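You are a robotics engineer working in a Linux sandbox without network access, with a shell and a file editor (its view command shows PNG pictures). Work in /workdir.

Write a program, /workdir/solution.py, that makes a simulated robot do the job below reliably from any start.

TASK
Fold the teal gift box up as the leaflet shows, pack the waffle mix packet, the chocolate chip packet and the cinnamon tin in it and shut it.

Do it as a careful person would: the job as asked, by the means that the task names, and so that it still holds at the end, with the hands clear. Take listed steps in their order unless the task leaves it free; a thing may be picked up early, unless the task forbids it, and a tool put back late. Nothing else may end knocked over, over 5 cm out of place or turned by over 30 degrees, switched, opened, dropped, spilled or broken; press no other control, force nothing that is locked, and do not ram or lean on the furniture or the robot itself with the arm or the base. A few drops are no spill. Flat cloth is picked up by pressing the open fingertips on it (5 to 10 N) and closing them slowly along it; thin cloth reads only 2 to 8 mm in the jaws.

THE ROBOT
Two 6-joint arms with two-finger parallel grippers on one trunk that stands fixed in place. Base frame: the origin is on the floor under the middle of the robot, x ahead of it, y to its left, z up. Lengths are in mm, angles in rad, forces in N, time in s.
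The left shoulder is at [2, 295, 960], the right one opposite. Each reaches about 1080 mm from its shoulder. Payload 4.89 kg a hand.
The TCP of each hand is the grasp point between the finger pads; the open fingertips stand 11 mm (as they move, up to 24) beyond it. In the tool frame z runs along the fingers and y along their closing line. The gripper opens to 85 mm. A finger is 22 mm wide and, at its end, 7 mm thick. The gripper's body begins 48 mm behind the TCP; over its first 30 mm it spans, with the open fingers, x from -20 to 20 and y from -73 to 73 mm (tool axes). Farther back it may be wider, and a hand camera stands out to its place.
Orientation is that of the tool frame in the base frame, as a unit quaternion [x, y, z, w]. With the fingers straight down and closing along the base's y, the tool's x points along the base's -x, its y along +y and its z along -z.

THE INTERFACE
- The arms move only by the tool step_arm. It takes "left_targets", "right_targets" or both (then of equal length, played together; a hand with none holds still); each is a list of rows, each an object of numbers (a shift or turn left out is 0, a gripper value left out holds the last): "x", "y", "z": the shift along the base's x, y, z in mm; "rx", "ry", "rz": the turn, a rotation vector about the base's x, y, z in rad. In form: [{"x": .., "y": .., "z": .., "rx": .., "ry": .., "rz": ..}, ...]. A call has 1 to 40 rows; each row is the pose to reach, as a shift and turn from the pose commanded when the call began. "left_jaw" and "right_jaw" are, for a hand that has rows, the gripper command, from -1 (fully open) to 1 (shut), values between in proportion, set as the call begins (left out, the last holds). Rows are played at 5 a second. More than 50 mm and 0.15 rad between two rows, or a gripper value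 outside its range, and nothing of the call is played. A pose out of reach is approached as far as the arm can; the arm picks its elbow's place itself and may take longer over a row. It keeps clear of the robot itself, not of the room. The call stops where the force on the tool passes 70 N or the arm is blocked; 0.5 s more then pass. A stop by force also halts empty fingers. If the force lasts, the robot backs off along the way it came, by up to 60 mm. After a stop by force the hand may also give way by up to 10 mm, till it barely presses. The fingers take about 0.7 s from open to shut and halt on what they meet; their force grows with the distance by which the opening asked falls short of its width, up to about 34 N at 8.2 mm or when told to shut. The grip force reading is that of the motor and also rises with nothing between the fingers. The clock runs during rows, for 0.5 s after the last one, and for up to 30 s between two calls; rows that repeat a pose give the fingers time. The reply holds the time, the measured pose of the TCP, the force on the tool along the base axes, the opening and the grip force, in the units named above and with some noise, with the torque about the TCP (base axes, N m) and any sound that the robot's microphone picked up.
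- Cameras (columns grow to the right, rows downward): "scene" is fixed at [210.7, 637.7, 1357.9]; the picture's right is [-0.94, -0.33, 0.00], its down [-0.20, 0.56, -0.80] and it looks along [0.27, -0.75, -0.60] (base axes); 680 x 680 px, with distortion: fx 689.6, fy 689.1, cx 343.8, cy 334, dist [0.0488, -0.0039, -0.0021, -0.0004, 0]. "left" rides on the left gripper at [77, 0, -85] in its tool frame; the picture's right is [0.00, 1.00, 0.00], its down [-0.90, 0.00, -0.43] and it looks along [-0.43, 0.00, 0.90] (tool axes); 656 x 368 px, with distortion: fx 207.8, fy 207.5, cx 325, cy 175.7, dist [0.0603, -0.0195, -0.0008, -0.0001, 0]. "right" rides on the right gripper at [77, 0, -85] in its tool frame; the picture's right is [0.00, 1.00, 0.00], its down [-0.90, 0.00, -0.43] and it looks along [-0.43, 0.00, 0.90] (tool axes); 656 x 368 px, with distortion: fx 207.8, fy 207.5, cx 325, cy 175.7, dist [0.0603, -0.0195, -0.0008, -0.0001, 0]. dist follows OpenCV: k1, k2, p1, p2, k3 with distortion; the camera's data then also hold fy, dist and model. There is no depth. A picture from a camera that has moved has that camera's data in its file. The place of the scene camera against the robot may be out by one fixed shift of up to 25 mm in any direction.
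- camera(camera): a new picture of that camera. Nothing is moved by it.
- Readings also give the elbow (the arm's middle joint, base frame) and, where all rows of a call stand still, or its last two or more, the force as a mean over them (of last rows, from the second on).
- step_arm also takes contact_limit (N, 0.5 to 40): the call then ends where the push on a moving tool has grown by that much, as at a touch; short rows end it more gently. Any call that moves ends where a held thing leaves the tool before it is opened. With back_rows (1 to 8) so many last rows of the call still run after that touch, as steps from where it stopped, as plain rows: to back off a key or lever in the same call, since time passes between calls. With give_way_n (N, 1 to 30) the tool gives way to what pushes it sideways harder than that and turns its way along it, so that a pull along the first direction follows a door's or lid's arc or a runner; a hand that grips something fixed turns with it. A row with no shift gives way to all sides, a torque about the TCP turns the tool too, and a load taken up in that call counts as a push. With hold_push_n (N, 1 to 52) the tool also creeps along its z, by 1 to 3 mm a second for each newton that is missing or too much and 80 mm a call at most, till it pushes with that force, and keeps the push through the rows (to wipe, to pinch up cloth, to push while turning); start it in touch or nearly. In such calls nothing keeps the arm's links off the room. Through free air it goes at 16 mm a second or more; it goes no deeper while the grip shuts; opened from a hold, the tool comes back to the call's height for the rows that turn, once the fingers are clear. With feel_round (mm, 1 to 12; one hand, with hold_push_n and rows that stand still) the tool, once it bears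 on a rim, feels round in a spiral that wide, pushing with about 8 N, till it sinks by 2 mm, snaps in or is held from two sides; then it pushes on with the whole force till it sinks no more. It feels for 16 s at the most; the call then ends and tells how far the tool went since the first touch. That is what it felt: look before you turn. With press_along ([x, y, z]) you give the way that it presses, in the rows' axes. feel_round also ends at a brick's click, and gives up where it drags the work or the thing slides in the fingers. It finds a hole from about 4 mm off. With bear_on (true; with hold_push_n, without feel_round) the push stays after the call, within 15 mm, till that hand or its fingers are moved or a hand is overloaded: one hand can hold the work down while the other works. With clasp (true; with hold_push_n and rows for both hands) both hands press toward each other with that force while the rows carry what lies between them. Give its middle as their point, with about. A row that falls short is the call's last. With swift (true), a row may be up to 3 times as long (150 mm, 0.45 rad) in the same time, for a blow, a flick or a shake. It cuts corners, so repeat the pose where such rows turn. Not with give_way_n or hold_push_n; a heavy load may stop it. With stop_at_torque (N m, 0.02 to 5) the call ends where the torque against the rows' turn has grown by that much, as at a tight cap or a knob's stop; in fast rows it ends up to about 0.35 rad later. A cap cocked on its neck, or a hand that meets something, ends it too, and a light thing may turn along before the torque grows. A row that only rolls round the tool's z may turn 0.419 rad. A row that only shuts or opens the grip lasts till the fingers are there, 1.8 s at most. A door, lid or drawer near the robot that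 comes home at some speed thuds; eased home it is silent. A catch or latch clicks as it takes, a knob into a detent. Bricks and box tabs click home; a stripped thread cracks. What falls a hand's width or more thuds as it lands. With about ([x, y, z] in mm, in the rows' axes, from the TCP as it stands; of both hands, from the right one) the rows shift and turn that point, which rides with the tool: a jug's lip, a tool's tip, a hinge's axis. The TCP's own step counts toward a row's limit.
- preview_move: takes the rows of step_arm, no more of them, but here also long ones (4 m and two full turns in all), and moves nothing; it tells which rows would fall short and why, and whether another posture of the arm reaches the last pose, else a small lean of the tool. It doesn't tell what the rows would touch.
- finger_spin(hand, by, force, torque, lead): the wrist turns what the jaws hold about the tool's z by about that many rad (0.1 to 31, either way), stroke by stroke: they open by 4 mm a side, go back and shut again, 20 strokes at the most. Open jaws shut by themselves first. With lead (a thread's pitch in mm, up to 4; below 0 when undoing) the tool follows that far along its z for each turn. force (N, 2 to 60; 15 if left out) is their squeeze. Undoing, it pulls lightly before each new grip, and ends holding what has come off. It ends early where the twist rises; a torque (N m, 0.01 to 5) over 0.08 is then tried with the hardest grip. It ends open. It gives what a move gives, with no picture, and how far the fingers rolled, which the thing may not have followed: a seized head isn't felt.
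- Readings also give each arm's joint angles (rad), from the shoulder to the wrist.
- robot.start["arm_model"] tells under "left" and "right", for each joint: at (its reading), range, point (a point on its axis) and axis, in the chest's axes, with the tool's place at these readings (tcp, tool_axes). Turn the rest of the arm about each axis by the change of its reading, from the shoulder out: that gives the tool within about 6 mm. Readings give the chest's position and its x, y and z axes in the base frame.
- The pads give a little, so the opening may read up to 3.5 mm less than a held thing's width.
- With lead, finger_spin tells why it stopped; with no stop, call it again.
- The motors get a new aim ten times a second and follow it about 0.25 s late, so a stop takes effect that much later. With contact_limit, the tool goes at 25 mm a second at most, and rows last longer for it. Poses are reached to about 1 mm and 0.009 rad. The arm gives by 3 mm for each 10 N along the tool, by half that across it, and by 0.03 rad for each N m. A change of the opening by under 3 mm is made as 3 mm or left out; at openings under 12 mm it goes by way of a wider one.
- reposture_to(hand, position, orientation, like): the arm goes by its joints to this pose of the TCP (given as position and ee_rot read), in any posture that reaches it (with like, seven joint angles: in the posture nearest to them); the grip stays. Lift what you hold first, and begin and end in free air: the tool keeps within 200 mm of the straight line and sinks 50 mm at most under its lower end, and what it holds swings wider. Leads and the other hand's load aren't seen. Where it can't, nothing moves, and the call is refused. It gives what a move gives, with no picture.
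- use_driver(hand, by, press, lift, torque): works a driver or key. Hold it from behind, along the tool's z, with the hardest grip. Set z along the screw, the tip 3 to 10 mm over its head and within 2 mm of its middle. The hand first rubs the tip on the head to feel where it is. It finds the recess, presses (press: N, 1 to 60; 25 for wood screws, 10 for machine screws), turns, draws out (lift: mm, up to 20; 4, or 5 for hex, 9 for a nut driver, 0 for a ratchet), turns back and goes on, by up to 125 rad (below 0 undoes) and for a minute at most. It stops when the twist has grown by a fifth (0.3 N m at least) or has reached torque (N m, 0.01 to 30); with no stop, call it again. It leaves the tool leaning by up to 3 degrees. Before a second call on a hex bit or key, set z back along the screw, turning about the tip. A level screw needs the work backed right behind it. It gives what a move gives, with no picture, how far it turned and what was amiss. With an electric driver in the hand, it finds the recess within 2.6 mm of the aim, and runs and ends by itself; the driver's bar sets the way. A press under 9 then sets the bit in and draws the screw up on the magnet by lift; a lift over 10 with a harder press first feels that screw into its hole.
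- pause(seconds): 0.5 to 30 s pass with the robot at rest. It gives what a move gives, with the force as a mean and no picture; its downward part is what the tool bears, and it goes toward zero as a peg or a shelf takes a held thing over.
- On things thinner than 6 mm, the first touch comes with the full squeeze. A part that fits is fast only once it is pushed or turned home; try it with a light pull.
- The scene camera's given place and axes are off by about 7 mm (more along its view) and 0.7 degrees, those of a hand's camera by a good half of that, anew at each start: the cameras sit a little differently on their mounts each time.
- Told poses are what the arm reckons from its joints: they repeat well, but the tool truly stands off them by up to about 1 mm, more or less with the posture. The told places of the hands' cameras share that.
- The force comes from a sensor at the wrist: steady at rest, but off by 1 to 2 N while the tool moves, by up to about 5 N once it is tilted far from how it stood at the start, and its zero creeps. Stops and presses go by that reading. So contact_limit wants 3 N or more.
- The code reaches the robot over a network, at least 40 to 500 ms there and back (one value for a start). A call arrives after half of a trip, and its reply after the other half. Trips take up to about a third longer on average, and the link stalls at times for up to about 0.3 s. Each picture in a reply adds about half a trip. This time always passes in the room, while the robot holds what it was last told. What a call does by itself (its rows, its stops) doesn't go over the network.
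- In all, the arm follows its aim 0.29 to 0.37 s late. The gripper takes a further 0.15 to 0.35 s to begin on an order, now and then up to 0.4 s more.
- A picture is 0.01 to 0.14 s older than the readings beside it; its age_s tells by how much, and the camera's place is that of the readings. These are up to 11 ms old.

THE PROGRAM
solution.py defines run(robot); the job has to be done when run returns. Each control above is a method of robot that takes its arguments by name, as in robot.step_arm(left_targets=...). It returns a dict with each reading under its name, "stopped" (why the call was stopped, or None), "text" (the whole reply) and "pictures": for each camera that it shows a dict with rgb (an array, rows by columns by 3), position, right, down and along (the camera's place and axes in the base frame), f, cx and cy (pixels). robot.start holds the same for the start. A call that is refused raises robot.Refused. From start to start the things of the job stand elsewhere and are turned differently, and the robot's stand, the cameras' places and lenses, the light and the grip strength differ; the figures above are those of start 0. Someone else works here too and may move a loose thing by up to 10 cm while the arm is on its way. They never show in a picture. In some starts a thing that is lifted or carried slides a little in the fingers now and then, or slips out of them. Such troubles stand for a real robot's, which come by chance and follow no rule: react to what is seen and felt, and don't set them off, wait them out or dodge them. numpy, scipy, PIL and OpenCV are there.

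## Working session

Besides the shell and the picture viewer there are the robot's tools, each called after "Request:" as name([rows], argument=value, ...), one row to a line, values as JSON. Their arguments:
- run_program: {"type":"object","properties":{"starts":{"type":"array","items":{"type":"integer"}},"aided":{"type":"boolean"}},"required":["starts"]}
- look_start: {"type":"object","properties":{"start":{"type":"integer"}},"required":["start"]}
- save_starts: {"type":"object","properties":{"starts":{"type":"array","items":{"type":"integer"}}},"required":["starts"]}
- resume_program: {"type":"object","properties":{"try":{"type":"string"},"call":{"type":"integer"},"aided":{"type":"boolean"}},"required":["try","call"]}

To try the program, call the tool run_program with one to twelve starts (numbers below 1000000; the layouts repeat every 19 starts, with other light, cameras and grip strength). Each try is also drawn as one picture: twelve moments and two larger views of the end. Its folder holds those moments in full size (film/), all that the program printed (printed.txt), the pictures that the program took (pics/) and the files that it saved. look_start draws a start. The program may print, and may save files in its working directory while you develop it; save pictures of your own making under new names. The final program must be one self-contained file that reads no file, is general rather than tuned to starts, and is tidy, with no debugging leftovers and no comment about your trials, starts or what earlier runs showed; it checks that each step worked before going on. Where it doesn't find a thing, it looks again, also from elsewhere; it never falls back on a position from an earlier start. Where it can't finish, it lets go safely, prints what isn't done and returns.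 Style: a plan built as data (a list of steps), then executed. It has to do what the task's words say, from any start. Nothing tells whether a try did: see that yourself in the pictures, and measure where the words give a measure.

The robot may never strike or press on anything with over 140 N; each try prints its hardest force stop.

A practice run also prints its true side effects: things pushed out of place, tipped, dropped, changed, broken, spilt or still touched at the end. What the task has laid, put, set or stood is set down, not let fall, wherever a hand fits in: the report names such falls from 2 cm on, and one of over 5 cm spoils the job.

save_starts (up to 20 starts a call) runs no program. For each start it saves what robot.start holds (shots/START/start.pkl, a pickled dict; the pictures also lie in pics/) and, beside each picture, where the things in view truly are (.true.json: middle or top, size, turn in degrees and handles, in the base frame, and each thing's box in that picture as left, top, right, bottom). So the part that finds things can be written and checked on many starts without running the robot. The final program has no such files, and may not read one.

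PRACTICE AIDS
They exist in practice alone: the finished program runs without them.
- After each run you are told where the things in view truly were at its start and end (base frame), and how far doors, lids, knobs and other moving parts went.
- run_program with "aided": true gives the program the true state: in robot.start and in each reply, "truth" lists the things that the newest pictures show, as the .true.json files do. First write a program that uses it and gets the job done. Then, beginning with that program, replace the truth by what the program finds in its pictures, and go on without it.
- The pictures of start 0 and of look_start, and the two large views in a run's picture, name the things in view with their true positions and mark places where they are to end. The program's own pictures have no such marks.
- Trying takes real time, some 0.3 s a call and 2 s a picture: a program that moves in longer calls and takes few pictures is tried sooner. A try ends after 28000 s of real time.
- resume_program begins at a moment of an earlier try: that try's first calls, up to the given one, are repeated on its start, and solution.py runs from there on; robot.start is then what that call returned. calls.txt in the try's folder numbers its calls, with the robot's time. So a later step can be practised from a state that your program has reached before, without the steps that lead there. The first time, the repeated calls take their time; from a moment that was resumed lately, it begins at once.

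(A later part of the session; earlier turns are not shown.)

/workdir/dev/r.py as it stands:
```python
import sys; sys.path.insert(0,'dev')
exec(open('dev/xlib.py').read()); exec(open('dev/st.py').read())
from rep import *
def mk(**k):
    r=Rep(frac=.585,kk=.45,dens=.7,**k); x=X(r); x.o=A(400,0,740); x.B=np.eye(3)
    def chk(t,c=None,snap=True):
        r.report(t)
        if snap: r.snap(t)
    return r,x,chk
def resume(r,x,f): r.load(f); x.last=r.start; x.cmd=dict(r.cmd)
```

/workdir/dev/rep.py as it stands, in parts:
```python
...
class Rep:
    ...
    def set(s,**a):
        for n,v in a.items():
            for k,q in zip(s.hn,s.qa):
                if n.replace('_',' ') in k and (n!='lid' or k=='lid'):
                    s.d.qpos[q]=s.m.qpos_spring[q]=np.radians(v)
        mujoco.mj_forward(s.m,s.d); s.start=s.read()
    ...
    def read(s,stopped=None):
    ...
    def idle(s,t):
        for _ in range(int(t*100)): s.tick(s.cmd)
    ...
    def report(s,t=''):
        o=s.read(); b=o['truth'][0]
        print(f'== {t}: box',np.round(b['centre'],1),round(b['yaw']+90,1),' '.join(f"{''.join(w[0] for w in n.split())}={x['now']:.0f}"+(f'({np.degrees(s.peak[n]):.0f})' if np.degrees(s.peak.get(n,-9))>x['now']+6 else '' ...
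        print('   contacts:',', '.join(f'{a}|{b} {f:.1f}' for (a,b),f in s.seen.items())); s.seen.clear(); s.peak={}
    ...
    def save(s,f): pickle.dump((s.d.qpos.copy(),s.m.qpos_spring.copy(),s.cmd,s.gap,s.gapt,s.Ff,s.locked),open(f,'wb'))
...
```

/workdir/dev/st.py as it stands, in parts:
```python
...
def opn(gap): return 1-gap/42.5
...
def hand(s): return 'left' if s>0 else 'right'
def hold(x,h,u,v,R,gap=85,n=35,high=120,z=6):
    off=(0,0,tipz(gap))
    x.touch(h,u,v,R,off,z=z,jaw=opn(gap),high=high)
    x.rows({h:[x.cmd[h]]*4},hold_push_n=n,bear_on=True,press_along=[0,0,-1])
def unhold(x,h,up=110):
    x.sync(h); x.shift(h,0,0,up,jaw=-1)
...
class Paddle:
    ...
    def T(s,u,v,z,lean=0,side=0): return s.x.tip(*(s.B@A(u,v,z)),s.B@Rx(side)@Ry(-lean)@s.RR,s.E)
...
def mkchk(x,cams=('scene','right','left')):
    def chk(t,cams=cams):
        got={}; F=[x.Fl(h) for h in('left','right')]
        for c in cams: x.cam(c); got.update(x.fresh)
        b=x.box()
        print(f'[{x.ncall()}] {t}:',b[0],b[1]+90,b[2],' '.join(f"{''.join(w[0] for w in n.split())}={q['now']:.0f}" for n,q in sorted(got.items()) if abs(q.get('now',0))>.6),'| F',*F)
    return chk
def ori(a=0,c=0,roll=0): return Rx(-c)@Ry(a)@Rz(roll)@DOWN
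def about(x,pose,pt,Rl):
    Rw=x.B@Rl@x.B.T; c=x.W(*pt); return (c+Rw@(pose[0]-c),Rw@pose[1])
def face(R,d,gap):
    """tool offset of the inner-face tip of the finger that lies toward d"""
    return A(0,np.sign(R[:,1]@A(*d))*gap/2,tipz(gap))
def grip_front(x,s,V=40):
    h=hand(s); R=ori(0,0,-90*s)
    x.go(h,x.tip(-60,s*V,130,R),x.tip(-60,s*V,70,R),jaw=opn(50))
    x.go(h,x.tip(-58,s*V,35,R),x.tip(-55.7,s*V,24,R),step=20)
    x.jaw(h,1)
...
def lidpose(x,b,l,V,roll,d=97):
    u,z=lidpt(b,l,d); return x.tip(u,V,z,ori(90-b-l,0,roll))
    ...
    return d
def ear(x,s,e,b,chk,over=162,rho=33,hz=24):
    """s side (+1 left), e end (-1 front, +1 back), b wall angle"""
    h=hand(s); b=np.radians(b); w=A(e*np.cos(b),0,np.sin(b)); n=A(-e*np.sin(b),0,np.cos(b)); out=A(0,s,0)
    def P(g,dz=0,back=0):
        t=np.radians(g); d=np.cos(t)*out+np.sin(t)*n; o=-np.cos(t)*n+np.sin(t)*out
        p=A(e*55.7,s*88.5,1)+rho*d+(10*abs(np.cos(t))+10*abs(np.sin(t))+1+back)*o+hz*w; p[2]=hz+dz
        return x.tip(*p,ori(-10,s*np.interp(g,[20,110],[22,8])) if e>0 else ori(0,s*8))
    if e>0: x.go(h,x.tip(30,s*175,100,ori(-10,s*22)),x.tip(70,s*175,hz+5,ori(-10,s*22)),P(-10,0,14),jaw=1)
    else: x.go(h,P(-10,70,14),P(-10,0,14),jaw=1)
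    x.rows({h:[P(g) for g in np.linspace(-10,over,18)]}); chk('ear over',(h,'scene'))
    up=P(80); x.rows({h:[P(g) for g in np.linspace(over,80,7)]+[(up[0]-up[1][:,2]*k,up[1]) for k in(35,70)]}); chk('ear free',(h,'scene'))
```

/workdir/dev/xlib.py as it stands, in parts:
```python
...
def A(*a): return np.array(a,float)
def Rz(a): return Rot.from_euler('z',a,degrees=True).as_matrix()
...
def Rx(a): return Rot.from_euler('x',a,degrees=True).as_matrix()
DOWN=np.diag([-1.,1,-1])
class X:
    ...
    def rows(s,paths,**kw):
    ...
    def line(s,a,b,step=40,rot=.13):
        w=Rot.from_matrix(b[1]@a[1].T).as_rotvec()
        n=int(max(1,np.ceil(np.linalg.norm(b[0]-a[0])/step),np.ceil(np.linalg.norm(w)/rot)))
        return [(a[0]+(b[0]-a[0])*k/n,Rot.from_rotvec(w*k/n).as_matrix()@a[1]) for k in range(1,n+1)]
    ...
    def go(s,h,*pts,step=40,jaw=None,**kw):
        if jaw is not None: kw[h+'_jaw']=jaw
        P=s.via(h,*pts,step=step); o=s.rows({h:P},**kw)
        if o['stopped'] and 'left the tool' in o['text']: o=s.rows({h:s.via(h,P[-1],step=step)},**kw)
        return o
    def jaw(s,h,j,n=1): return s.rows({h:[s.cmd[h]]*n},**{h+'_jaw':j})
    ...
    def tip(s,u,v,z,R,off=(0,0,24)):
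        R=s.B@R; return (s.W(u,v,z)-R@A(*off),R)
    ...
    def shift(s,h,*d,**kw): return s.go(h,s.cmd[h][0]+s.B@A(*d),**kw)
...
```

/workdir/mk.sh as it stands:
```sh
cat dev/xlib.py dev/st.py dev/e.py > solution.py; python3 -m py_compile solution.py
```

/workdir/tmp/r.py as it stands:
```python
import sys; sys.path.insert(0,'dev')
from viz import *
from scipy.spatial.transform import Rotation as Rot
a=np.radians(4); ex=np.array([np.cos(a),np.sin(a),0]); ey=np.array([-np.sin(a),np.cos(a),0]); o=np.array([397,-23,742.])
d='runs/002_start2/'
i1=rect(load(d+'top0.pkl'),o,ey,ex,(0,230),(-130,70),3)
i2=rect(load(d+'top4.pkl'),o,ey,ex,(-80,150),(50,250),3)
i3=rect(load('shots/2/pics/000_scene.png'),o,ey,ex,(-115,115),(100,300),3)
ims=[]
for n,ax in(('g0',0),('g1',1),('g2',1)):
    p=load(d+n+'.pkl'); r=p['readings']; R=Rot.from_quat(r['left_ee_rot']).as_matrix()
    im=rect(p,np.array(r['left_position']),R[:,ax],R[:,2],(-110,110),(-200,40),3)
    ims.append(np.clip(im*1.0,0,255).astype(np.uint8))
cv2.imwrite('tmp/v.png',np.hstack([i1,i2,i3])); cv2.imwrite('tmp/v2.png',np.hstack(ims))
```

View /workdir/tmp/v.png

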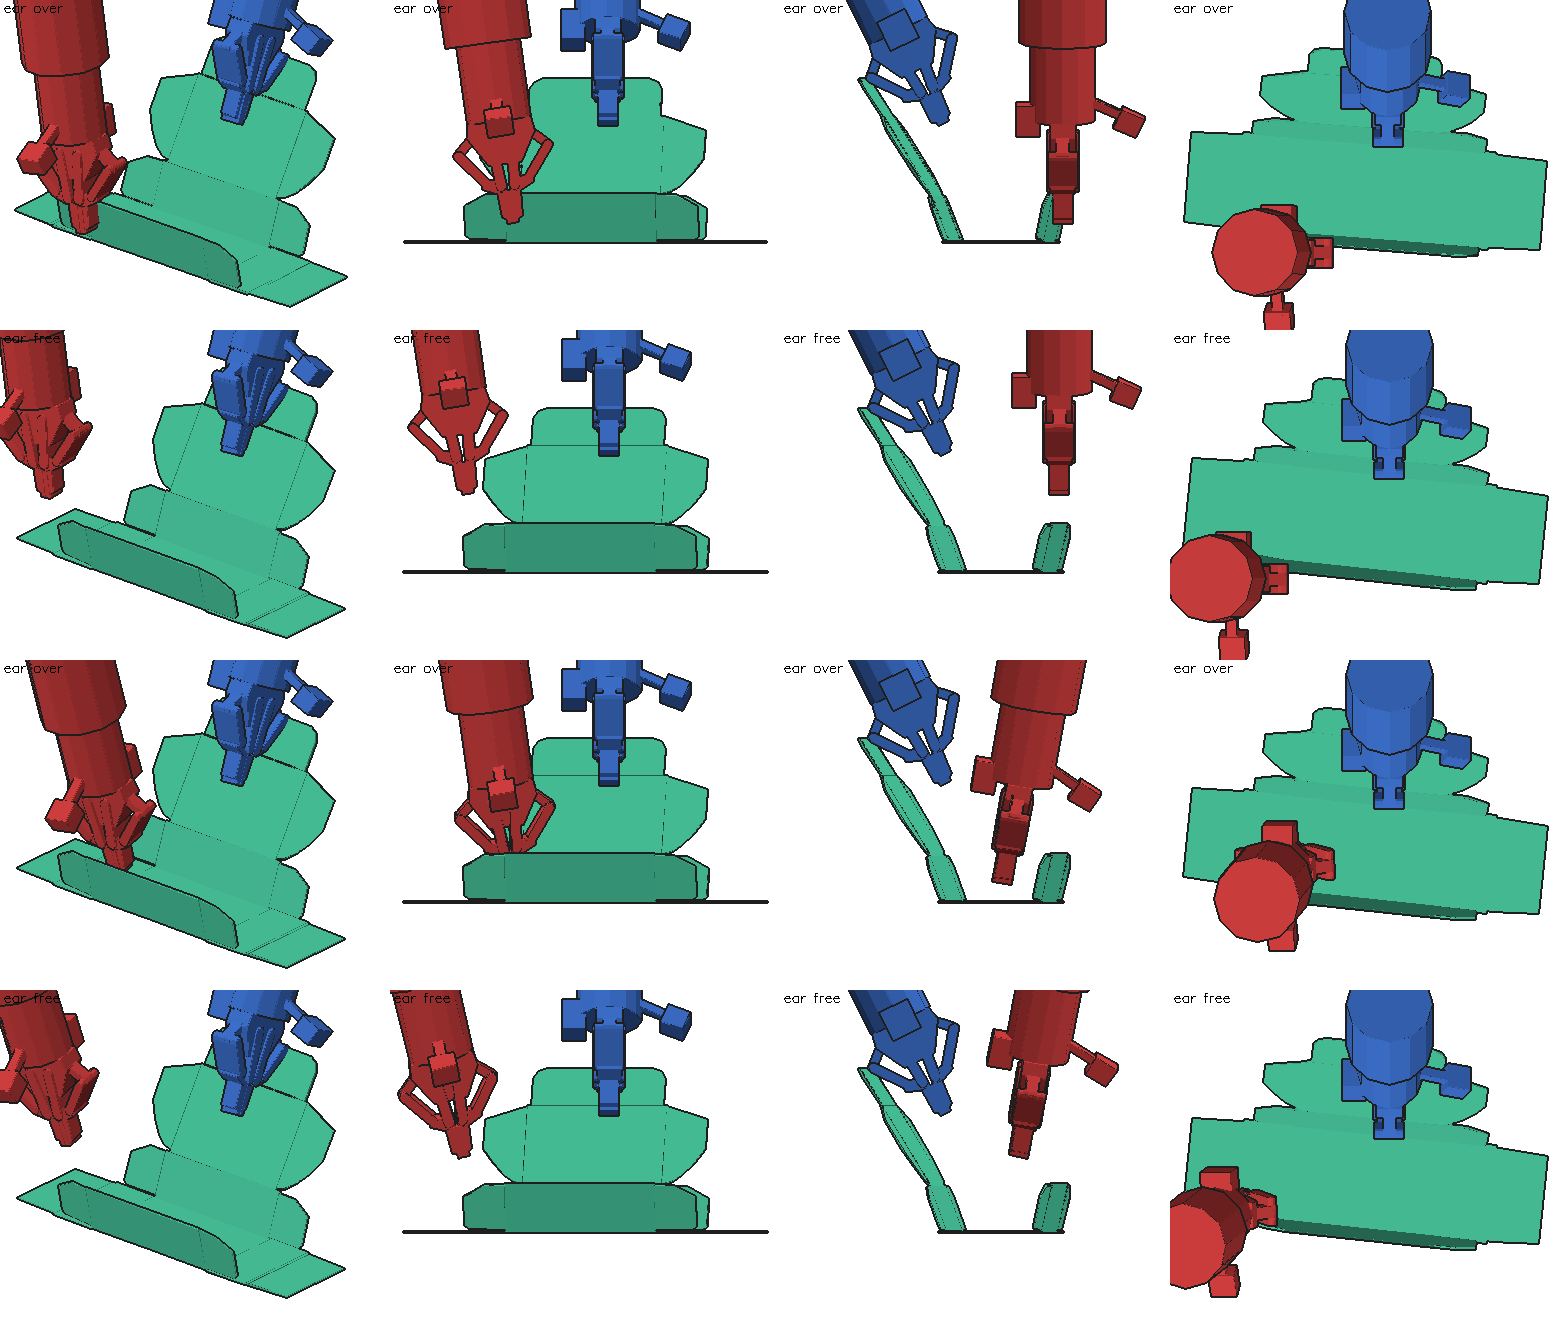

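```bash
cd /workdir; cat > tmp/a.py <<'E'
exec(open('dev/r.py').read())
r,x,chk0=mk(); r.set(front_wall=78,back_wall=88,lid=0); r.idle(.5)
chk=lambda t,c=None:chk0(t,snap=False)
x.go('left',x.tip(0,250,200,DOWN))
x.go('right',lidpose(x,88,0,-50,90,d=200),lidpose(x,88,0,-50,90,d=92),jaw=opn(70)); x.jaw('right',1)
x.go('right',lidpose(x,84,-20,-50,90,d=89)); r.report('held')
ear(x,1,-1,76,chk); ear(x,1,1,84,chk); r.save('tmp/s1.pkl')
E
time python3 tmp/a.py
```

```text
== held: box [400.   -0.  740.8] -0.0 fw=78 bw=90 l=-28(0) tf=3
   contacts: right.palm|tuck_flap 2.0, right.padm|tuck_flap 3.8, right.padp|lid 2.4, right.padp|tuck_flap 3.8, right.padm|lid 1.1
== ear over: box [397.9  -1.3 740.8] 0.6 fw=69(89) bw=88 l=-27 tf=3 lfe=154
   contacts: right.padp|lid 2.9, right.padm|lid 1.6, right.palm|tuck_flap 1.7, right.padp|tuck_flap 1.9, right.padm|tuck_flap 1.2, left.padm|left_front_ear 0.9, left.backm|left_front_ear 1.2
== ear free: box [396.6  -0.3 740.8] 0.1 fw=78 bw=86 l=-24 tf=3 lfe=82(154)
   contacts: left.padm|left_front_ear 0.9, right.padp|lid 3.0, right.padm|lid 2.1, right.palm|tuck_flap 1.6, right.padp|tuck_flap 1.9, right.padm|tuck_flap 1.5, left.backm|left_front_ear 0.7
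== ear over: box [389.6  -5.4 740.8] 0.1 fw=78 bw=76(86) l=-13 tf=1 lfe=82 lbe=170 llw=-1
   contacts: right.padp|lid 4.9, right.padm|lid 3.8, right.palm|tuck_flap 4.0, right.padp|tuck_flap 4.6, right.padm|tuck_flap 6.0, left.couplerm|left_lid_wing 12.1, left.heelm|left_lid_wing 3.6, left.padm|left_back_ear 1.4, left.backm|left_back_ear 1.1
== ear free: box [389.6  -5.4 740.8] 0.1 fw=78 bw=78 l=-15 tf=2 lfe=82 lbe=92(170) llw=-1
   contacts: right.padm|lid 0.4, right.palm|tuck_flap 1.2, right.padp|tuck_flap 2.4, right.padm|tuck_flap 1.8, left.padm|left_back_ear 1.4, left.backm|left_back_ear 0.7, right.padp|lid 0.1
real	0m7.345s
user	0m7.498s
sys	0m0.047s
```

```bash
cd /workdir; python3 - <<'E'
s=open('dev/st.py').read()
i=s.index("def ear(")
s=s[:i]+'''def ear(x,s,e,b,chk,over=165,rho=34,hz=20):
    """s side (+1 left), e end (-1 front, +1 back), b wall angle"""
    h=hand(s)
    def P(g,back=0,up=0):
        bb=np.radians(b-np.interp(g,[90,170],[0,6])); w=A(e*np.cos(bb),0,np.sin(bb)); n=A(-e*np.sin(bb),0,np.cos(bb)); out=A(0,s,0)
        t=np.radians(g); d=np.cos(t)*out+np.sin(t)*n; o=-np.cos(t)*n+np.sin(t)*out
        R=ori(-e*np.interp(g,[0,80],[4,24 if e>0 else 14]),s*np.interp(g,[70,130],[38,15] if e>0 else [15,8]),-90*s)
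        reach=10*abs(o@R[:,0])+8*abs(o@R[:,1])
        p=A(e*55.7,s*88.5,1)+rho*d+(reach+1+back)*o+hz*w; p[2]=hz
        return x.tip(*(p-up*R[:,2]),R)
    x.go(h,P(-10,12,90),P(-10,12),jaw=1)
    x.rows({h:[P(g) for g in np.linspace(-10,over,18)]}); chk('ear over',(h,'scene'))
    x.rows({h:[P(g) for g in np.linspace(over,75,7)]+[P(75,4,k) for k in(35,70,110)]}); chk('ear free',(h,'scene'))
'''
open('dev/st.py','w').write(s)
E
cat > tmp/a.py <<'E'
exec(open('dev/r.py').read())
r,x,chk0=mk(); r.set(front_wall=78,back_wall=85,lid=0); r.idle(.5)
chk=lambda t,c=None:chk0(t,snap=False)
x.go('right',x.tip(100,-250,200,DOWN))
hold(x,'left',0,178,ori(0,10,-90),gap=70,n=30); r.report('held')
ear(x,-1,1,79,chk); ear(x,-1,-1,78,chk)
unhold(x,'left'); x.go('right',x.tip(-60,-40,130,ori(0,0,90))); grip_front(x,-1); r.report('grip')
ear(x,1,1,79,chk); ear(x,1,-1,90,chk)
r.save('tmp/s1.pkl')
E
time python3 tmp/a.py
```

```text
== held: box [400.6   0.8 740.8] 0.3 fw=78 bw=80 l=-3 lwt=-3 liw=3
   contacts: left.padp|left_inner_wall 29.9, left.padm|left_inner_wall 22.6
== ear over: box [403.8   1.4 740.9] 1.5 fw=78 bw=68(94) l=-6(1) lwt=-3 liw=3 rbe=155
   contacts: left.padp|left_inner_wall 37.1, left.padm|left_inner_wall 29.4, right.backp|right_back_ear 0.5, right.padp|right_back_ear 0.7, right.padm|right_back_ear 1.0
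== ear free: box [405.9   1.7 741. ] 2.2 fw=78 bw=81 l=-3 lwt=-3 liw=3 rbe=83(155)
   contacts: right.padm|right_back_ear 0.8, left.padp|left_inner_wall 35.9, left.padm|left_inner_wall 33.5, right.padp|right_back_ear 0.2
== ear over: box [406.7   1.8 741. ] 2.5 fw=64(86) bw=81 l=-3 lwt=-3 liw=3 rfe=172 rbe=83
   contacts: left.padp|left_inner_wall 42.6, left.padm|left_inner_wall 28.4, right.backm|right_front_ear 0.7, right.padm|right_front_ear 1.2, right.padp|right_front_ear 2.7
== ear free: box [406.4   1.8 740.9] 2.4 fw=78 bw=81 l=-3 lwt=-3 liw=2 rfe=93(172) rbe=83
   contacts: right.padp|right_front_ear 1.0, left.padp|left_inner_wall 38.4, left.padm|left_inner_wall 25.6
== grip: box [400.6  -0.5 740.8] 0.1 fw=89 bw=81 l=-2 rfe=93 rbe=83
   contacts: right.padp|front_wall 8.1, right.padm|front_wall 7.6
== ear over: box [401.7  -1.2 740.9] -0.7 fw=89 bw=66(93) l=-6(2) lbe=158 rfe=93 rbe=83
   contacts: right.padp|front_wall 4.8, right.padm|front_wall 4.1, left.backm|left_back_ear 0.4, left.padm|left_back_ear 0.8, left.padp|left_back_ear 1.1
== ear free: box [400.6  -0.5 740.9] -0.0 fw=89 bw=81 l=-3 lbe=85(158) rfe=93 rbe=83
   contacts: right.padp|front_wall 4.3, right.padm|front_wall 4.1, left.padp|left_back_ear 0.8, left.padm|left_back_ear 0.2
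== ear over: box [400.3  -0.5 740.9] 0.1 fw=89 bw=81 l=-3 lfe=169 lbe=85 rfe=93 rbe=83
   contacts: right.padp|front_wall 4.5, right.padm|front_wall 4.4, left.backp|left_front_ear 0.4, left.padp|left_front_ear 0.6, left.padm|left_front_ear 0.8, left.backm|left_front_ear 1.0
== ear free: box [400.6  -0.5 740.9] 0.1 fw=89 bw=81 l=-3 lfe=91(169) lbe=85 rfe=93 rbe=83
   contacts: right.padp|front_wall 4.5, right.padm|front_wall 3.9, left.backm|left_front_ear 1.0, left.padm|left_front_ear 0.4
real	0m12.256s
user	0m12.426s
sys	0m0.028s
```

```bash
cd /workdir; cat >> dev/st.py <<'E'
def side(x,s,chk,tilt=11):
    """the other hand holds the box; t is measured inward from the side hinge"""
    h,o=hand(s),hand(-s); p0=x.cmd[o]; T=lambda t:about(x,p0,(0,-s*90.8,0),Rx(s*t))
    def P(t,z,c,gap=0,f=0):
        R=ori(0,s*c); return x.tip(0,s*(90.8-t),z,R,face(R,(0,-s*f,0),gap) if f else (0,0,24))
    x.go(h,P(-140,110,45),P(-135,12,45),jaw=1)
    x.rows({o:[T(t) for t in np.linspace(0,tilt,4)]})
    x.go(h,P(-104,9,45),P(-102,24,45),step=12); chk('under',(h,'scene'))
    x.rows({o:[T(t) for t in np.linspace(tilt,0,4)]})
    arc=lambda a:P(*np.interp(a,[13,25,45,65,85],[104,98,87,79,77])*A(-np.cos(np.radians(a)),np.sin(np.radians(a))),45)
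    x.rows({h:[arc(a) for a in np.linspace(13,85,14)]}); chk('up',(h,'scene'))
    for t,z,c,g in((-3,62,45,25),(-2,46,45,50),(-1,36,32,50),(-1,25,18,42),(-1,17,8,26),(-1,15,0,12)):
        q=P(t,z,c,g,-1); x.rows({h:x.line(x.cmd[h],q,step=8)+[q]},**{h+'_jaw':opn(g)}); chk(f'gap {g}',(h,'scene'))
    x.rows({h:[P(2.4,15,0)]*4},**{h+'_jaw':1}); chk('pinch')
E
cat > tmp/a.py <<'E'
exec(open('dev/r.py').read())
r,x,chk0=mk(); resume(r,x,'tmp/s1.pkl')
chk=lambda t,c=None:chk0(t,snap=False)
side(x,1,chk)
r.save('tmp/s2.pkl')
E
time python3 tmp/a.py
```

```text
== under: box [400.5 -12.6 744.5] 0.0 fw=86 bw=78 l=-5 lfe=91 lbe=85 rfe=93 rbe=83
   contacts: right.padp|front_wall 4.2, right.padm|front_wall 4.2
== up: box [400.6  -0.6 740.9] -0.0 fw=89 bw=81 l=-3 lfe=91 lbe=85 rfe=93 rbe=83
   contacts: right.padp|front_wall 4.5, right.padm|front_wall 4.3
== gap 25: box [400.6  -0.6 740.8] -0.0 fw=89 bw=81 l=-3 lfe=91 lbe=85 rfe=93 rbe=83
   contacts: right.padp|front_wall 2.3, right.padm|front_wall 2.1
== gap 50: box [400.6  -0.6 740.8] -0.0 fw=89 bw=81 l=-3 lfe=91 lbe=85 rfe=93 rbe=83
   contacts: right.padp|front_wall 2.3, right.padm|front_wall 2.1
== gap 50: box [400.6  -0.6 740.8] 0.0 fw=89 bw=81 l=-3 lfe=91 lbe=85 rfe=93 rbe=83
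   contacts: right.padp|front_wall 2.3, right.padm|front_wall 2.1
== gap 42: box [401.4  -0.8 740.8] -0.2 fw=89 bw=84 l=-2 lfe=91 lbe=83 rfe=93 rbe=83
   contacts: right.padp|front_wall 3.8, right.padm|front_wall 3.5, left.padp|left_back_ear 1.5
== gap 26: box [402.   -1.5 740.8] -0.9 fw=89 bw=89 lfe=91 lbe=82(89) rfe=93 rbe=83
   contacts: right.padp|front_wall 4.7, right.padm|front_wall 4.3, left.padp|left_back_ear 2.0, left.padp|left_front_ear 0.0
== gap 12: box [402.1  -1.6 740.8] -1.0 fw=89 bw=90 lfe=91 lbe=82(88) rfe=93 rbe=83
   contacts: right.padp|front_wall 4.5, right.padm|front_wall 4.2, left.padp|left_back_ear 1.6, left.padp|left_front_ear 0.0
== pinch: box [402.   -1.8 740.8] -1.2 fw=89 bw=90 lfe=88 lbe=85 rfe=93 rbe=83
   contacts: right.padp|front_wall 4.7, right.padm|front_wall 5.1, left.padp|left_back_ear 2.0, left.padm|left_front_ear 4.4, left.padp|left_front_ear 5.2
real	0m5.721s
user	0m5.814s
sys	0m0.043s
```

```bash
cd /workdir; cat > dev/e.py <<'E'
def run(robot):
    x=X(robot); x.o=A(407,38,740); x.B=Rz(5); chk=mkchk(x); h='right'
    x.shift(h,0,0,90); x.go(h,x.tip(50,-230,220,ori(0,-20,90)))
    ear(x,-1,1,79,chk); ear(x,-1,-1,78,chk)
    grip_front(x,-1); unhold(x,'left'); chk('grip')
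    ear(x,1,1,79,chk); ear(x,1,-1,90,chk)
    side(x,1,chk)
    x.jaw('left',opn(40)); chk('free')
E
sh mk.sh
```

```text
(no output)
```

Request:
resume_program(try="022_start8", call=79, aided=true)

```text
start 8: the program crashed; ended at 155 s after 28 calls; force stops 1, the hardest at 70 N; side effects: gift front is still touched; gift left back ear is still touched; picture: runs/023_start8/film.png
truly, at the start (base frame, mm): teal gift box middle [405.0, 39.0, 741.0], turned -86.0 degrees; waffle mix packet middle [589.0, 263.0, 749.0], turned -18.0 degrees; teal gift box inside top [409.0, 39.0, 742.0], turned -86.0 degrees; chocolate chip packet middle [505.0, -200.0, 748.0], turned -164.0 degrees; cinnamon tin middle [644.0, -166.0, 748.0], turned -155.0 degrees; teal gift box right inner wall middle [419.0, -143.0, 741.0], turned to 0.0 degrees (shut 90.0, open 0.0); tomato slice middle [580.0, 390.0, 752.0], turned -87.0 degrees; teal gift box left lid wing middle [567.0, 156.0, 741.0], turned to 0.0 degrees (shut 90.0, open 0.0); teal gift box right wall top middle [417.0, -112.0, 741.0], turned to 0.0 degrees (shut 90.0, open 0.0); teal gift box right back ear middle [497.0, -67.0, 741.0], turned to 0.0 degrees (shut 90.0, open 0.0); gift box leaflet middle [827.0, 50.0, 873.0], turned -91.0 degrees; teal gift box right outer wall middle [414.0, -81.0, 741.0], turned to -0.0 degrees (shut 90.0, open 0.0); teal gift box right lid wing middle [583.0, -52.0, 741.0], turned to 0.0 degrees (shut 90.0, open 0.0); sausage patty middle [498.0, 391.0, 753.0], turned -87.0 degrees; teal gift box tuck flap middle [654.0, 58.0, 741.0], turned to -0.0 degrees (shut 90.0, open 0.0); teal gift box left back ear middle [479.0, 158.0, 741.0], turned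 to 0.0 degrees (shut 90.0, open 0.0)
truly, at the end (base frame, mm): teal gift box middle [405.0, 32.0, 743.0], turned -84.0 degrees; waffle mix packet middle [589.0, 263.0, 749.0], turned -18.0 degrees; teal gift box inside top [409.0, 32.0, 744.0], turned -84.0 degrees; chocolate chip packet middle [505.0, -200.0, 748.0], turned -164.0 degrees; cinnamon tin middle [644.0, -166.0, 748.0], turned -155.0 degrees; teal gift box front wall middle [350.0, 27.0, 772.0], turned to 90.9 degrees (shut 90.0, open 0.0); teal gift box left back ear middle [443.0, 149.0, 768.0], turned to 12.8 degrees (shut 90.0, open 0.0); teal gift box left lid wing middle [446.0, 144.0, 855.0], turned to 1.3 degrees (shut 90.0, open 0.0); teal gift box left wall top middle [390.0, 182.0, 741.0], turned to 1.1 degrees (shut 90.0, open 0.0); teal gift box right front ear middle [364.0, -85.0, 774.0], turned to 8.0 degrees (shut 90.0, open 0.0); teal gift box left outer wall middle [393.0, 151.0, 741.0], turned to 1.5 degrees (shut 90.0, open 0.0); teal gift box left inner wall middle [387.0, 213.0, 742.0], turned to 0.3 degrees (shut 90.0, open 0.0); teal gift box right back ear middle [444.0, -54.0, 772.0], turned to 85.1 degrees (shut 90.0, open 0.0); teal gift box right outer wall middle [417.0, -87.0, 746.0], turned to -1.7 degrees (shut 90.0, open 0.0); teal gift box left front ear middle [337.0, 139.0, 768.0], turned to -4.3 degrees (shut 90.0, open 0.0); teal gift box back wall middle [460.0, 38.0, 772.0], turned to 91.9 degrees (shut 90.0, open 0.0)
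truly, parts that move: teal gift box right inner wall turns from 90 (shut) to 0 (open) degrees: 0 at the start, 0 to 1.3 on the way, 1.2 at the end; teal gift box left lid wing turns from 90 (shut) to 0 (open) degrees: 0 at the start, 0 to 1.3 on the way, 1.3 at the end; teal gift box right wall top turns from 90 (shut) to 0 (open) degrees: 0 at the start, 0 to 1.3 on the way, 1.2 at the end; teal gift box right back ear turns from 90 (shut) to 0 (open) degrees: 0 at the start, -1.1 to 159.8 on the way, 85.1 at the end; teal gift box right outer wall turns from 90 (shut) to 0 (open) degrees: -0 at the start, -1.7 to 0.1 on the way, -1.7 at the end; teal gift box right lid wing turns from 90 (shut) to 0 (open) degrees: 0 at the start, 0 to 0 on the way, 0 at the end; teal gift box tuck flap turns from 90 (shut) to 0 (open) degrees: -0 at the start, -2.5 to 3.9 on the way, 0 at the end; teal gift box left back ear turns from 90 (shut) to 0 (open) degrees: 0 at the start, -7.8 to 12.8 on the way, 12.8 at the end
  resync right 1 [-0.3  0.3 -4. ]
[6] ear over: [0.1 1.  1. ] 5.0 0 bw=64 fw=78 lbe=-1 lfe=-4 rbe=160 rfe=-4 | F [-3.1 -1.3 29.9] [-0.  -0.5  0.6]
[9] ear free: [0.1 1.  1. ] 5.0 0 lbe=-1 lfe=-4 rbe=85 rfe=-4 | F [-2.4 -0.5 29.5] [ 1.  -0.4  0.6]
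[13] ear over: [19.5  5.3  1. ] 10.0 0 bw=64 fw=109 lbe=-1 lfe=-4 rbe=85 rfe=4 riw=1 rwt=1 | F [-3.1  0.9 29.2] [ 1.3 -1.7  5.1]
[16] ear free: [19.5  5.3  1. ] 10.0 0 lbe=-1 lfe=-4 rbe=85 rfe=8 riw=1 rwt=1 | F [-3.9  1.4 30.8] [-0.1  0.2  0.4]
  resync left 20 [-1.   1.  -1.9]
[23] grip: [ 3.  -0.3  1. ] 5.0 0 bw=64 fw=90 lbe=-1 lfe=-4 llw=1 rbe=85 rfe=8 riw=1 rwt=1 | F [-0.5  0.8  0.1] [2.3 0.4 8. ]
  # 25 stopped in row 9 (left hand): the force on the tool passed its limit at 70 N (the readings are from after the stop); the commanded pose is now the measured one
[27] ear over: [-2.5 -5.8  3. ] 6.0 1 bw=92 fw=91 lbe=13 lfe=-4 llw=1 low=2 lwt=1 rbe=85 rfe=8 row=-2 | F [1.  2.8 2.1] [-0.1 -0.7 -0.4]
Traceback (most recent call last):
  File "solution.py", line 241, in run
    ear(x,1,1,79,chk); ear(x,1,-1,90,chk)
    ~~~^^^^^^^^^^^^^^
  File "solution.py", line 221, in ear
    x.rows({h:[P(g) for g in np.linspace(over,75,7)]+[P(75,4,k) for k in(35,70,110)]}); chk('ear free',(h,'scene'))
    ~~~~~~^^^^^^^^^^^^^^^^^^^^^^^^^^^^^^^^^^^^^^^^^^^^^^^^^^^^^^^^^^^^^^^^^^^^^^^^^^^^
  File "solution.py", line 35, in rows
    o=s.r.step_arm(**a,**kw); s.take(o); s.n+=1
Refused: row 1 steps farther than a row can; nothing moved
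```

```bash
cd /workdir
python3 - <<'E'
s=open('dev/st.py').read()
i=s.index("def ear("); j=s.index("def side(")
s=s[:i]+'''def ear(x,s,e,b,chk,over=165,rho=35):
    """s side (+1 left), e end (-1 front, +1 back), b wall angle"""
    h=hand(s)
    def P(g,back=0,up=0):
        bb=np.radians(b); w=A(e*np.cos(bb),0,np.sin(bb)); n=A(-e*np.sin(bb),0,np.cos(bb)); out=A(0,s,0)
        t=np.radians(g); d=np.cos(t)*out+np.sin(t)*n; o=-np.cos(t)*n+np.sin(t)*out
        R=ori(e*np.interp(g,[0,25,80,130],[16,2,-20,-24] if e>0 else [8,2,-8,-14]),s*np.interp(g,[70,130],[38,15] if e>0 else [18,12]),-90*s)
        reach=9*abs(o@R[:,0])+8*abs(o@R[:,1]); hz=(11 if e>0 else 16)+10*max(0,np.sin(t))
        p=A(e*55.7,s*88.5,1)+rho*d+(reach+1+back)*o+hz*w; p[2]=hz
        return x.tip(*(p-up*R[:,2]),R)
    x.go(h,P(-10,12,100),P(-10,12),jaw=1)
    o=x.rows({h:[P(g) for g in np.linspace(-10,over,18)]}); chk('ear over',(h,'scene')); assert not o['stopped']
    x.rows({h:[P(g) for g in np.linspace(over,70,9)]+[P(70,4,k) for k in(35,70,110)]}); chk('ear free',(h,'scene'))
def wallpose(x,s,b,V=50,r=24):
    t=np.radians(b); return x.tip(-55.7-r*np.cos(t),s*V,r*np.sin(t),ori(b-90,s*0,-90*s))
def grip_front(x,s,V=50,b=90):
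    h=hand(s); p,R=wallpose(x,s,b,V)
    x.go(h,(p+x.B@A(-5,0,110),R),(p+x.B@A(-5,0,45),R),jaw=opn(50))
    x.go(h,(p+x.B@A(-3,0,10),R),(p,R),step=20)
    x.jaw(h,1)
def ungrip(x,h,up=110): x.jaw(h,opn(40)); x.shift(h,0,0,up)
'''+s[j:]
open('dev/st.py','w').write(s)
E
cat > dev/e.py <<'E'
def run(robot):
    x=X(robot); x.o=A(407,38,740); x.B=Rz(5); chk=mkchk(x); h='right'
    x.shift(h,0,0,90); x.go(h,x.tip(50,-230,220,ori(0,-20,90)))
    unhold(x,'left'); grip_front(x,1,b=84)
    ear(x,-1,1,78,chk); ear(x,-1,-1,84,chk)
    ungrip(x,'left'); x.shift('left',0,120,0); grip_front(x,-1,b=84); chk('grip')
    ear(x,1,-1,84,chk); ear(x,1,1,76,chk)
    x.go('right',wallpose(x,-1,90))
    side(x,1,chk)
    x.jaw('left',opn(40)); chk('free')
E
sh mk.sh
```

```text
(no output)
```

Request:
resume_program(try="022_start8", call=79, aided=true)

```text
start 8: the program ran to its end; ended at 216 s after 79 calls; force stops 0; side effects: gift front is still touched; gift left inner is still touched; picture: runs/024_start8/film.png
truly, at the start (base frame, mm): teal gift box middle [405.0, 39.0, 741.0], turned -86.0 degrees; waffle mix packet middle [589.0, 263.0, 749.0], turned -18.0 degrees; teal gift box inside top [409.0, 39.0, 742.0], turned -86.0 degrees; chocolate chip packet middle [505.0, -200.0, 748.0], turned -164.0 degrees; cinnamon tin middle [644.0, -166.0, 748.0], turned -155.0 degrees; teal gift box right inner wall middle [419.0, -143.0, 741.0], turned to 0.0 degrees (shut 90.0, open 0.0); tomato slice middle [580.0, 390.0, 752.0], turned -87.0 degrees; teal gift box left lid wing middle [567.0, 156.0, 741.0], turned to 0.0 degrees (shut 90.0, open 0.0); teal gift box right wall top middle [417.0, -112.0, 741.0], turned to 0.0 degrees (shut 90.0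, open 0.0); teal gift box right back ear middle [497.0, -67.0, 741.0], turned to 0.0 degrees (shut 90.0, open 0.0); gift box leaflet middle [827.0, 50.0, 873.0], turned -91.0 degrees; teal gift box right outer wall middle [414.0, -81.0, 741.0], turned to -0.0 degrees (shut 90.0, open 0.0); teal gift box right lid wing middle [583.0, -52.0, 741.0], turned to 0.0 degrees (shut 90.0, open 0.0); sausage patty middle [498.0, 391.0, 753.0], turned -87.0 degrees; teal gift box tuck flap middle [654.0, 58.0, 741.0], turned to -0.0 degrees (shut 90.0, open 0.0); teal gift box left back ear middle [479.0, 158.0, 741.0], turned to 0.0 degrees (shut 90.0, open 0.0)
truly, at the end (base frame, mm): teal gift box middle [409.0, 41.0, 741.0], turned -85.0 degrees; waffle mix packet middle [589.0, 263.0, 749.0], turned -18.0 degrees; teal gift box inside top [413.0, 41.0, 742.0], turned -85.0 degrees; chocolate chip packet middle [505.0, -200.0, 748.0], turned -164.0 degrees; cinnamon tin middle [644.0, -166.0, 748.0], turned -155.0 degrees; teal gift box left inner wall middle [402.0, 111.0, 780.0], turned to 113.4 degrees (shut 90.0, open 0.0); teal gift box left wall top middle [400.0, 130.0, 801.0], turned to 29.3 degrees (shut 90.0, open 0.0); teal gift box left outer wall middle [400.0, 131.0, 770.0], turned to 90.3 degrees (shut 90.0, open 0.0); teal gift box left front ear middle [369.0, 126.0, 769.0], turned to 89.8 degrees (shut 90.0, open 0.0); teal gift box right front ear middle [385.0, -51.0, 769.0], turned to 87.7 degrees (shut 90.0, open 0.0); teal gift box front wall middle [353.0, 36.0, 770.0], turned to 89.7 degrees (shut 90.0, open 0.0); teal gift box right outer wall middle [420.0, -79.0, 741.0], turned to 0.7 degrees (shut 90.0, open 0.0); teal gift box right back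 ear middle [458.0, -46.0, 775.0], turned to 84.5 degrees (shut 90.0, open 0.0); teal gift box back wall middle [474.0, 47.0, 769.0], turned to 71.5 degrees (shut 90.0, open 0.0); teal gift box left lid wing middle [491.0, 153.0, 850.0], turned to 1.3 degrees (shut 90.0, open 0.0); teal gift box right wall top middle [422.0, -110.0, 742.0], turned to 0.5 degrees (shut 90.0, open 0.0)
truly, parts that move: teal gift box right inner wall turns from 90 (shut) to 0 (open) degrees: 0 at the start, 0 to 0 on the way, -0 at the end; teal gift box left lid wing turns from 90 (shut) to 0 (open) degrees: 0 at the start, 0 to 1.3 on the way, 1.3 at the end; teal gift box right wall top turns from 90 (shut) to 0 (open) degrees: 0 at the start, 0 to 0.5 on the way, 0.5 at the end; teal gift box right back ear turns from 90 (shut) to 0 (open) degrees: 0 at the start, -1.1 to 158.3 on the way, 84.5 at the end; teal gift box right outer wall turns from 90 (shut) to 0 (open) degrees: -0 at the start, -0 to 10.5 on the way, 0.7 at the end; teal gift box right lid wing turns from 90 (shut) to 0 (open) degrees: 0 at the start, 0 to 0 on the way, 0 at the end; teal gift box tuck flap turns from 90 (shut) to 0 (open) degrees: -0 at the start, -0 to 0.1 on the way, 0.1 at the end; teal gift box left back ear turns from 90 (shut) to 0 (open) degrees: 0 at the start, -1.1 to 160.5 on the way, 90 at the end
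w=69 fw=84 lbe=-1 lfe=-4 rfe=-4 | F [-0.6 -0.   0.8] [1.2 0.5 1. ]
  resync right 14 [-1.7 -0.4 -1.1]
[17] ear over: [0. 0. 1.] 5.0 0 bw=69 fw=84 lbe=-1 lfe=-4 rbe=85 rfe=164 | F [-0.8 -0.2  0.4] [ 0.9 -0.1  0.6]
[20] ear free: [ 1.  -0.1  1. ] 5.0 0 bw=69 fw=84 lbe=-1 lfe=-4 rbe=85 rfe=88 | F [-0.4  0.   0.4] [0.1 0.3 0.3]
[29] grip: [1.1 0.9 1. ] 5.0 0 bw=68 fw=84 lfe=-4 rbe=85 rfe=88 | F [-0.3  0.5  0.7] [0.  0.  0.2]
[33] ear over: [1.1 0.9 1. ] 5.0 0 bw=68 fw=84 lbe=-1 lfe=165 rbe=85 rfe=88 | F [ 0.3  1.5 -0.7] [-0.4 -0.2  0.5]
[36] ear free: [1.1 0.9 1. ] 5.0 0 bw=68 fw=84 lfe=88 llw=1 rbe=85 rfe=88 | F [-0.6  1.4 -0.9] [0.2 0.3 0.3]
[40] ear over: [1.1 0.9 1. ] 5.0 0 bw=70 fw=84 lbe=160 lfe=120 llw=1 l=-1 rbe=85 rfe=88 | F [-0.4  2.2  3.1] [ 0.1 -0.4  0. ]
  # 41 left hand out of reach, approached as far as the arm can: row 11 (row 11: the arm would meet the robot's body; short by 20.0 mm and 0.0 rad)
  resync left 41 [ 20.5 -34.  -46.5]
[43] ear free: [1.1 0.9 1. ] 5.0 0 fw=84 lbe=86 lfe=88 llw=1 rbe=85 rfe=88 | F [-0.1  2.   1.5] [ 0.8  0.  -0.3]
  resync right 44 [ 1.5 -0.1  0.7]
[49] under: [ 1.9 -1.2 18. ] 5.0 11 bw=69 fw=90 lbe=86 lfe=88 rbe=84 rfe=88 row=10 | F [0.  2.7 0.6] [ 0.6 -0.1  0.2]
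[53] up: [ 2.  -0.2  1. ] 5.0 0 bw=69 fw=90 lbe=88 lfe=89 liw=4 llw=1 low=86 lwt=4 rbe=84 rfe=88 row=1 | F [-0.2  3.1  0.4] [ 0.1 -0.8  0. ]
[56] gap 25: [ 2.  -0.2  1. ] 5.0 0 bw=69 fw=90 lbe=93 liw=13 llw=1 low=90 lwt=25 rbe=84 rfe=88 row=1 | F [-0.3  4.7  0.9] [-0.2 -2.3  0. ]
[59] gap 50: [ 2.  -0.2  1. ] 5.0 0 bw=69 fw=90 lbe=96 liw=13 llw=1 low=90 lwt=44 rbe=84 rfe=88 row=1 | F [-0.2  3.5  1.6] [ 0.2 -1.6  0. ]
[62] gap 50: [ 2.  -0.2  1. ] 5.0 0 bw=69 fw=90 lbe=96 liw=48 llw=1 low=90 lwt=41 rbe=84 rfe=88 row=1 | F [-0.8  2.6  1.7] [ 0.5 -0.7 -0.1]
[65] gap 42: [ 2.  -0.2  1. ] 5.0 0 bw=69 fw=90 lbe=91 lfe=91 liw=101 llw=1 low=90 lwt=17 rbe=84 rfe=88 row=1 | F [-1.9  0.7 10.6] [ 0.3 -0.2 -0.6]
[68] gap 26: [2.1 0.8 1. ] 5.0 0 bw=69 fw=90 lbe=90 lfe=99 liw=111 llw=1 low=91 lwt=20 rbe=84 rfe=88 row=1 | F [ -4.  -11.3  29.6] [ 1.   0.8 -0.7]
[71] gap 12: [2.1 0.8 1. ] 5.0 0 bw=70 fw=90 lbe=90 lfe=90 liw=120 llw=1 low=90 lwt=46 rbe=84 rfe=88 row=1 | F [-1.1 -1.6 11.4] [ 1.8  5.1 -0.8]
[75] pinch: [1.1 0.9 1. ] 5.0 0 bw=71 fw=90 lfe=90 liw=129 llw=1 low=90 lwt=48 rbe=84 rfe=88 row=1 | F [-0.6  0.3  4.6] [-0.3 -0.2  0.3]
[79] free: [2.3 2.8 1. ] 5.0 0 bw=71 fw=90 lfe=90 liw=113 llw=1 low=90 lwt=30 rbe=84 rfe=88 row=1 | F [-1.9 -6.5  9.8] [ 1.3  5.2 -1.7]
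```

```bash
cd /workdir
sed -n 120,126p runs/024_start8/calls.txt
cat > dev/e.py <<'E'
def run(robot):
    x=X(robot); x.o=A(408.5,39,740); x.B=Rz(5); chk=mkchk(x); h='left'
    R=ori(35,35,-90)
    x.go(h,x.tip(40,200,110,ori(0,25,-90)),x.tip(130,190,70,R),x.tip(110,72,50,R)); x.go(h,x.tip(66,72,50,R),step=8); chk('tap')
    x.go(h,x.tip(110,72,50,R),x.tip(130,190,70,R),x.tip(40,230,110,ori(0,25,-90))); chk('tapped')
    side(x,1,chk)
    x.jaw('left',opn(40)); chk('free')
E
sh mk.sh
```

```text
120 180.8 s step_arm
121 181.0 s camera
122 181.4 s camera
123 182.7 s step_arm
124 186.8 s step_arm
125 188.4 s step_arm
126 190.2 s step_arm
```

Request:
resume_program(try="024_start8", call=123, aided=true)

```text
start 8: the program ran to its end; ended at 227 s after 44 calls; force stops 0; side effects: gift front is still touched; gift left inner is still touched; picture: runs/025_start8/film.png
truly, at the start (base frame, mm): teal gift box middle [405.0, 39.0, 741.0], turned -86.0 degrees; waffle mix packet middle [589.0, 263.0, 749.0], turned -18.0 degrees; teal gift box inside top [409.0, 39.0, 742.0], turned -86.0 degrees; chocolate chip packet middle [505.0, -200.0, 748.0], turned -164.0 degrees; cinnamon tin middle [644.0, -166.0, 748.0], turned -155.0 degrees; teal gift box right inner wall middle [419.0, -143.0, 741.0], turned to 0.0 degrees (shut 90.0, open 0.0); tomato slice middle [580.0, 390.0, 752.0], turned -87.0 degrees; teal gift box left lid wing middle [567.0, 156.0, 741.0], turned to 0.0 degrees (shut 90.0, open 0.0); teal gift box right wall top middle [417.0, -112.0, 741.0], turned to 0.0 degrees (shut 90.0, open 0.0); teal gift box right back ear middle [497.0, -67.0, 741.0], turned to 0.0 degrees (shut 90.0, open 0.0); gift box leaflet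 middle [827.0, 50.0, 873.0], turned -91.0 degrees; teal gift box right outer wall middle [414.0, -81.0, 741.0], turned to -0.0 degrees (shut 90.0, open 0.0); teal gift box right lid wing middle [583.0, -52.0, 741.0], turned to 0.0 degrees (shut 90.0, open 0.0); sausage patty middle [498.0, 391.0, 753.0], turned -87.0 degrees; teal gift box tuck flap middle [654.0, 58.0, 741.0], turned to -0.0 degrees (shut 90.0, open 0.0); teal gift box left back ear middle [479.0, 158.0, 741.0], turned to 0.0 degrees (shut 90.0, open 0.0)
truly, at the end (base frame, mm): teal gift box middle [409.0, 39.0, 741.0], turned -85.0 degrees; waffle mix packet middle [589.0, 263.0, 749.0], turned -18.0 degrees; teal gift box inside top [413.0, 40.0, 742.0], turned -85.0 degrees; chocolate chip packet middle [505.0, -200.0, 748.0], turned -164.0 degrees; cinnamon tin middle [644.0, -166.0, 748.0], turned -155.0 degrees; teal gift box left outer wall middle [401.0, 130.0, 770.0], turned to 89.4 degrees (shut 90.0, open 0.0); teal gift box left inner wall middle [402.0, 115.0, 777.0], turned to 110.8 degrees (shut 90.0, open 0.0); teal gift box left wall top middle [401.0, 129.0, 801.0], turned to 44.5 degrees (shut 90.0, open 0.0); teal gift box left front ear middle [369.0, 125.0, 769.0], turned to 89.5 degrees (shut 90.0, open 0.0); teal gift box right front ear middle [385.0, -52.0, 769.0], turned to 87.7 degrees (shut 90.0, open 0.0); teal gift box front wall middle [353.0, 34.0, 770.0], turned to 89.6 degrees (shut 90.0, open 0.0); teal gift box right outer wall middle [419.0, -80.0, 742.0], turned to 0.7 degrees (shut 90.0, open 0.0); teal gift box right back ear middle [454.0, -48.0, 773.0], turned to 84.5 degrees (shut 90.0, open 0.0); teal gift box left lid wing middle [476.0, 150.0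, 854.0], turned to 1.4 degrees (shut 90.0, open 0.0); teal gift box back wall middle [470.0, 45.0, 770.0], turned to 79.0 degrees (shut 90.0, open 0.0); teal gift box right wall top middle [422.0, -111.0, 742.0], turned to 0.6 degrees (shut 90.0, open 0.0)
truly, parts that move: teal gift box right inner wall turns from 90 (shut) to 0 (open) degrees: 0 at the start, 0 to 0.1 on the way, 0.1 at the end; teal gift box left lid wing turns from 90 (shut) to 0 (open) degrees: 0 at the start, 0 to 1.4 on the way, 1.4 at the end; teal gift box right wall top turns from 90 (shut) to 0 (open) degrees: 0 at the start, 0 to 0.6 on the way, 0.6 at the end; teal gift box right back ear turns from 90 (shut) to 0 (open) degrees: 0 at the start, -1.1 to 158.3 on the way, 84.5 at the end; teal gift box right outer wall turns from 90 (shut) to 0 (open) degrees: -0 at the start, -0 to 10.2 on the way, 0.7 at the end; teal gift box right lid wing turns from 90 (shut) to 0 (open) degrees: 0 at the start, 0 to 0 on the way, 0 at the end; teal gift box tuck flap turns from 90 (shut) to 0 (open) degrees: -0 at the start, -0 to 0.1 on the way, 0.1 at the end; teal gift box left back ear turns from 90 (shut) to 0 (open) degrees: 0 at the start, -1.1 to 160.5 on the way, 90.1 at the end
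[5] tap: [-0.5  0.   1. ] 5.0 0 bw=86 fw=90 lbe=86 lfe=88 llw=1 rbe=85 rfe=88 | F [ 1.4  1.6 -1.7] [-0.2 -0.2 -0.3]
[9] tapped: [-0.5  0.   1. ] 5.0 0 bw=75 fw=90 lfe=88 llw=1 rbe=85 rfe=88 | F [-0.4  1.3  0.6] [ 0.1 -0.1  0.3]
[14] under: [ 0.3 -2.  18. ] 5.0 11 bw=74 fw=90 lbe=86 lfe=88 rbe=85 rfe=88 row=10 | F [-0.4  2.2  0.2] [0.5 0.1 0.2]
[18] up: [-0.6 -1.   1. ] 5.0 0 fw=90 lbe=88 lfe=89 liw=4 llw=1 low=86 lwt=4 rbe=84 rfe=88 row=1 | F [-0.   3.   0.8] [-0.1 -1.3 -0.1]
[21] gap 25: [ 0.4 -1.   1. ] 4.0 0 fw=90 lbe=92 lfe=90 liw=13 llw=1 low=90 lwt=24 rbe=84 rfe=88 row=1 | F [-0.1  4.1  0.8] [-0.3 -2.   0.4]
[24] gap 50: [ 0.4 -1.   1. ] 5.0 0 bw=74 fw=90 lbe=95 lfe=90 liw=13 llw=1 low=90 lwt=43 rbe=84 rfe=88 row=1 | F [-0.4  3.4  1.5] [ 0.1 -1.6 -0.2]
[27] gap 50: [-0.5  0.   1. ] 5.0 0 bw=74 fw=90 lbe=97 lfe=90 liw=33 llw=1 low=90 lwt=54 rbe=84 rfe=88 row=1 | F [0.2 1.1 2. ] [-0.4 -0.1  0.4]
[30] gap 42: [-0.6 -1.   1. ] 5.0 0 bw=74 fw=90 lbe=92 lfe=90 liw=91 llw=1 low=90 lwt=33 rbe=84 rfe=88 row=1 | F [-0.1  0.2  3. ] [-0.1 -0.1  0.6]
[33] gap 26: [-0.5  0.   1. ] 5.0 0 bw=75 fw=90 lbe=90 lfe=90 liw=114 llw=1 low=90 lwt=32 rbe=84 rfe=88 row=1 | F [-1.6 -3.5 12.8] [ 0.8  2.4 -0.3]
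[36] gap 12: [0.6 1.  1. ] 5.0 0 bw=76 fw=90 lbe=90 lfe=90 liw=122 llw=1 low=90 lwt=45 rbe=84 rfe=88 row=1 | F [-0.1 -2.6 11.1] [ 0.8  4.1 -0.1]
[40] pinch: [ 0.5 -0.   1. ] 5.0 0 bw=78 fw=90 lbe=90 lfe=90 liw=125 llw=1 low=90 lwt=54 rbe=84 rfe=88 row=1 | F [-0.4 -2.   5.1] [0.3 0.8 0.5]
[44] free: [0.6 1.  1. ] 5.0 0 bw=79 fw=90 lfe=90 liw=111 llw=1 low=89 lwt=44 rbe=84 rfe=88 row=1 | F [-1.  -1.9  3. ] [0.2 2.5 0. ]
```

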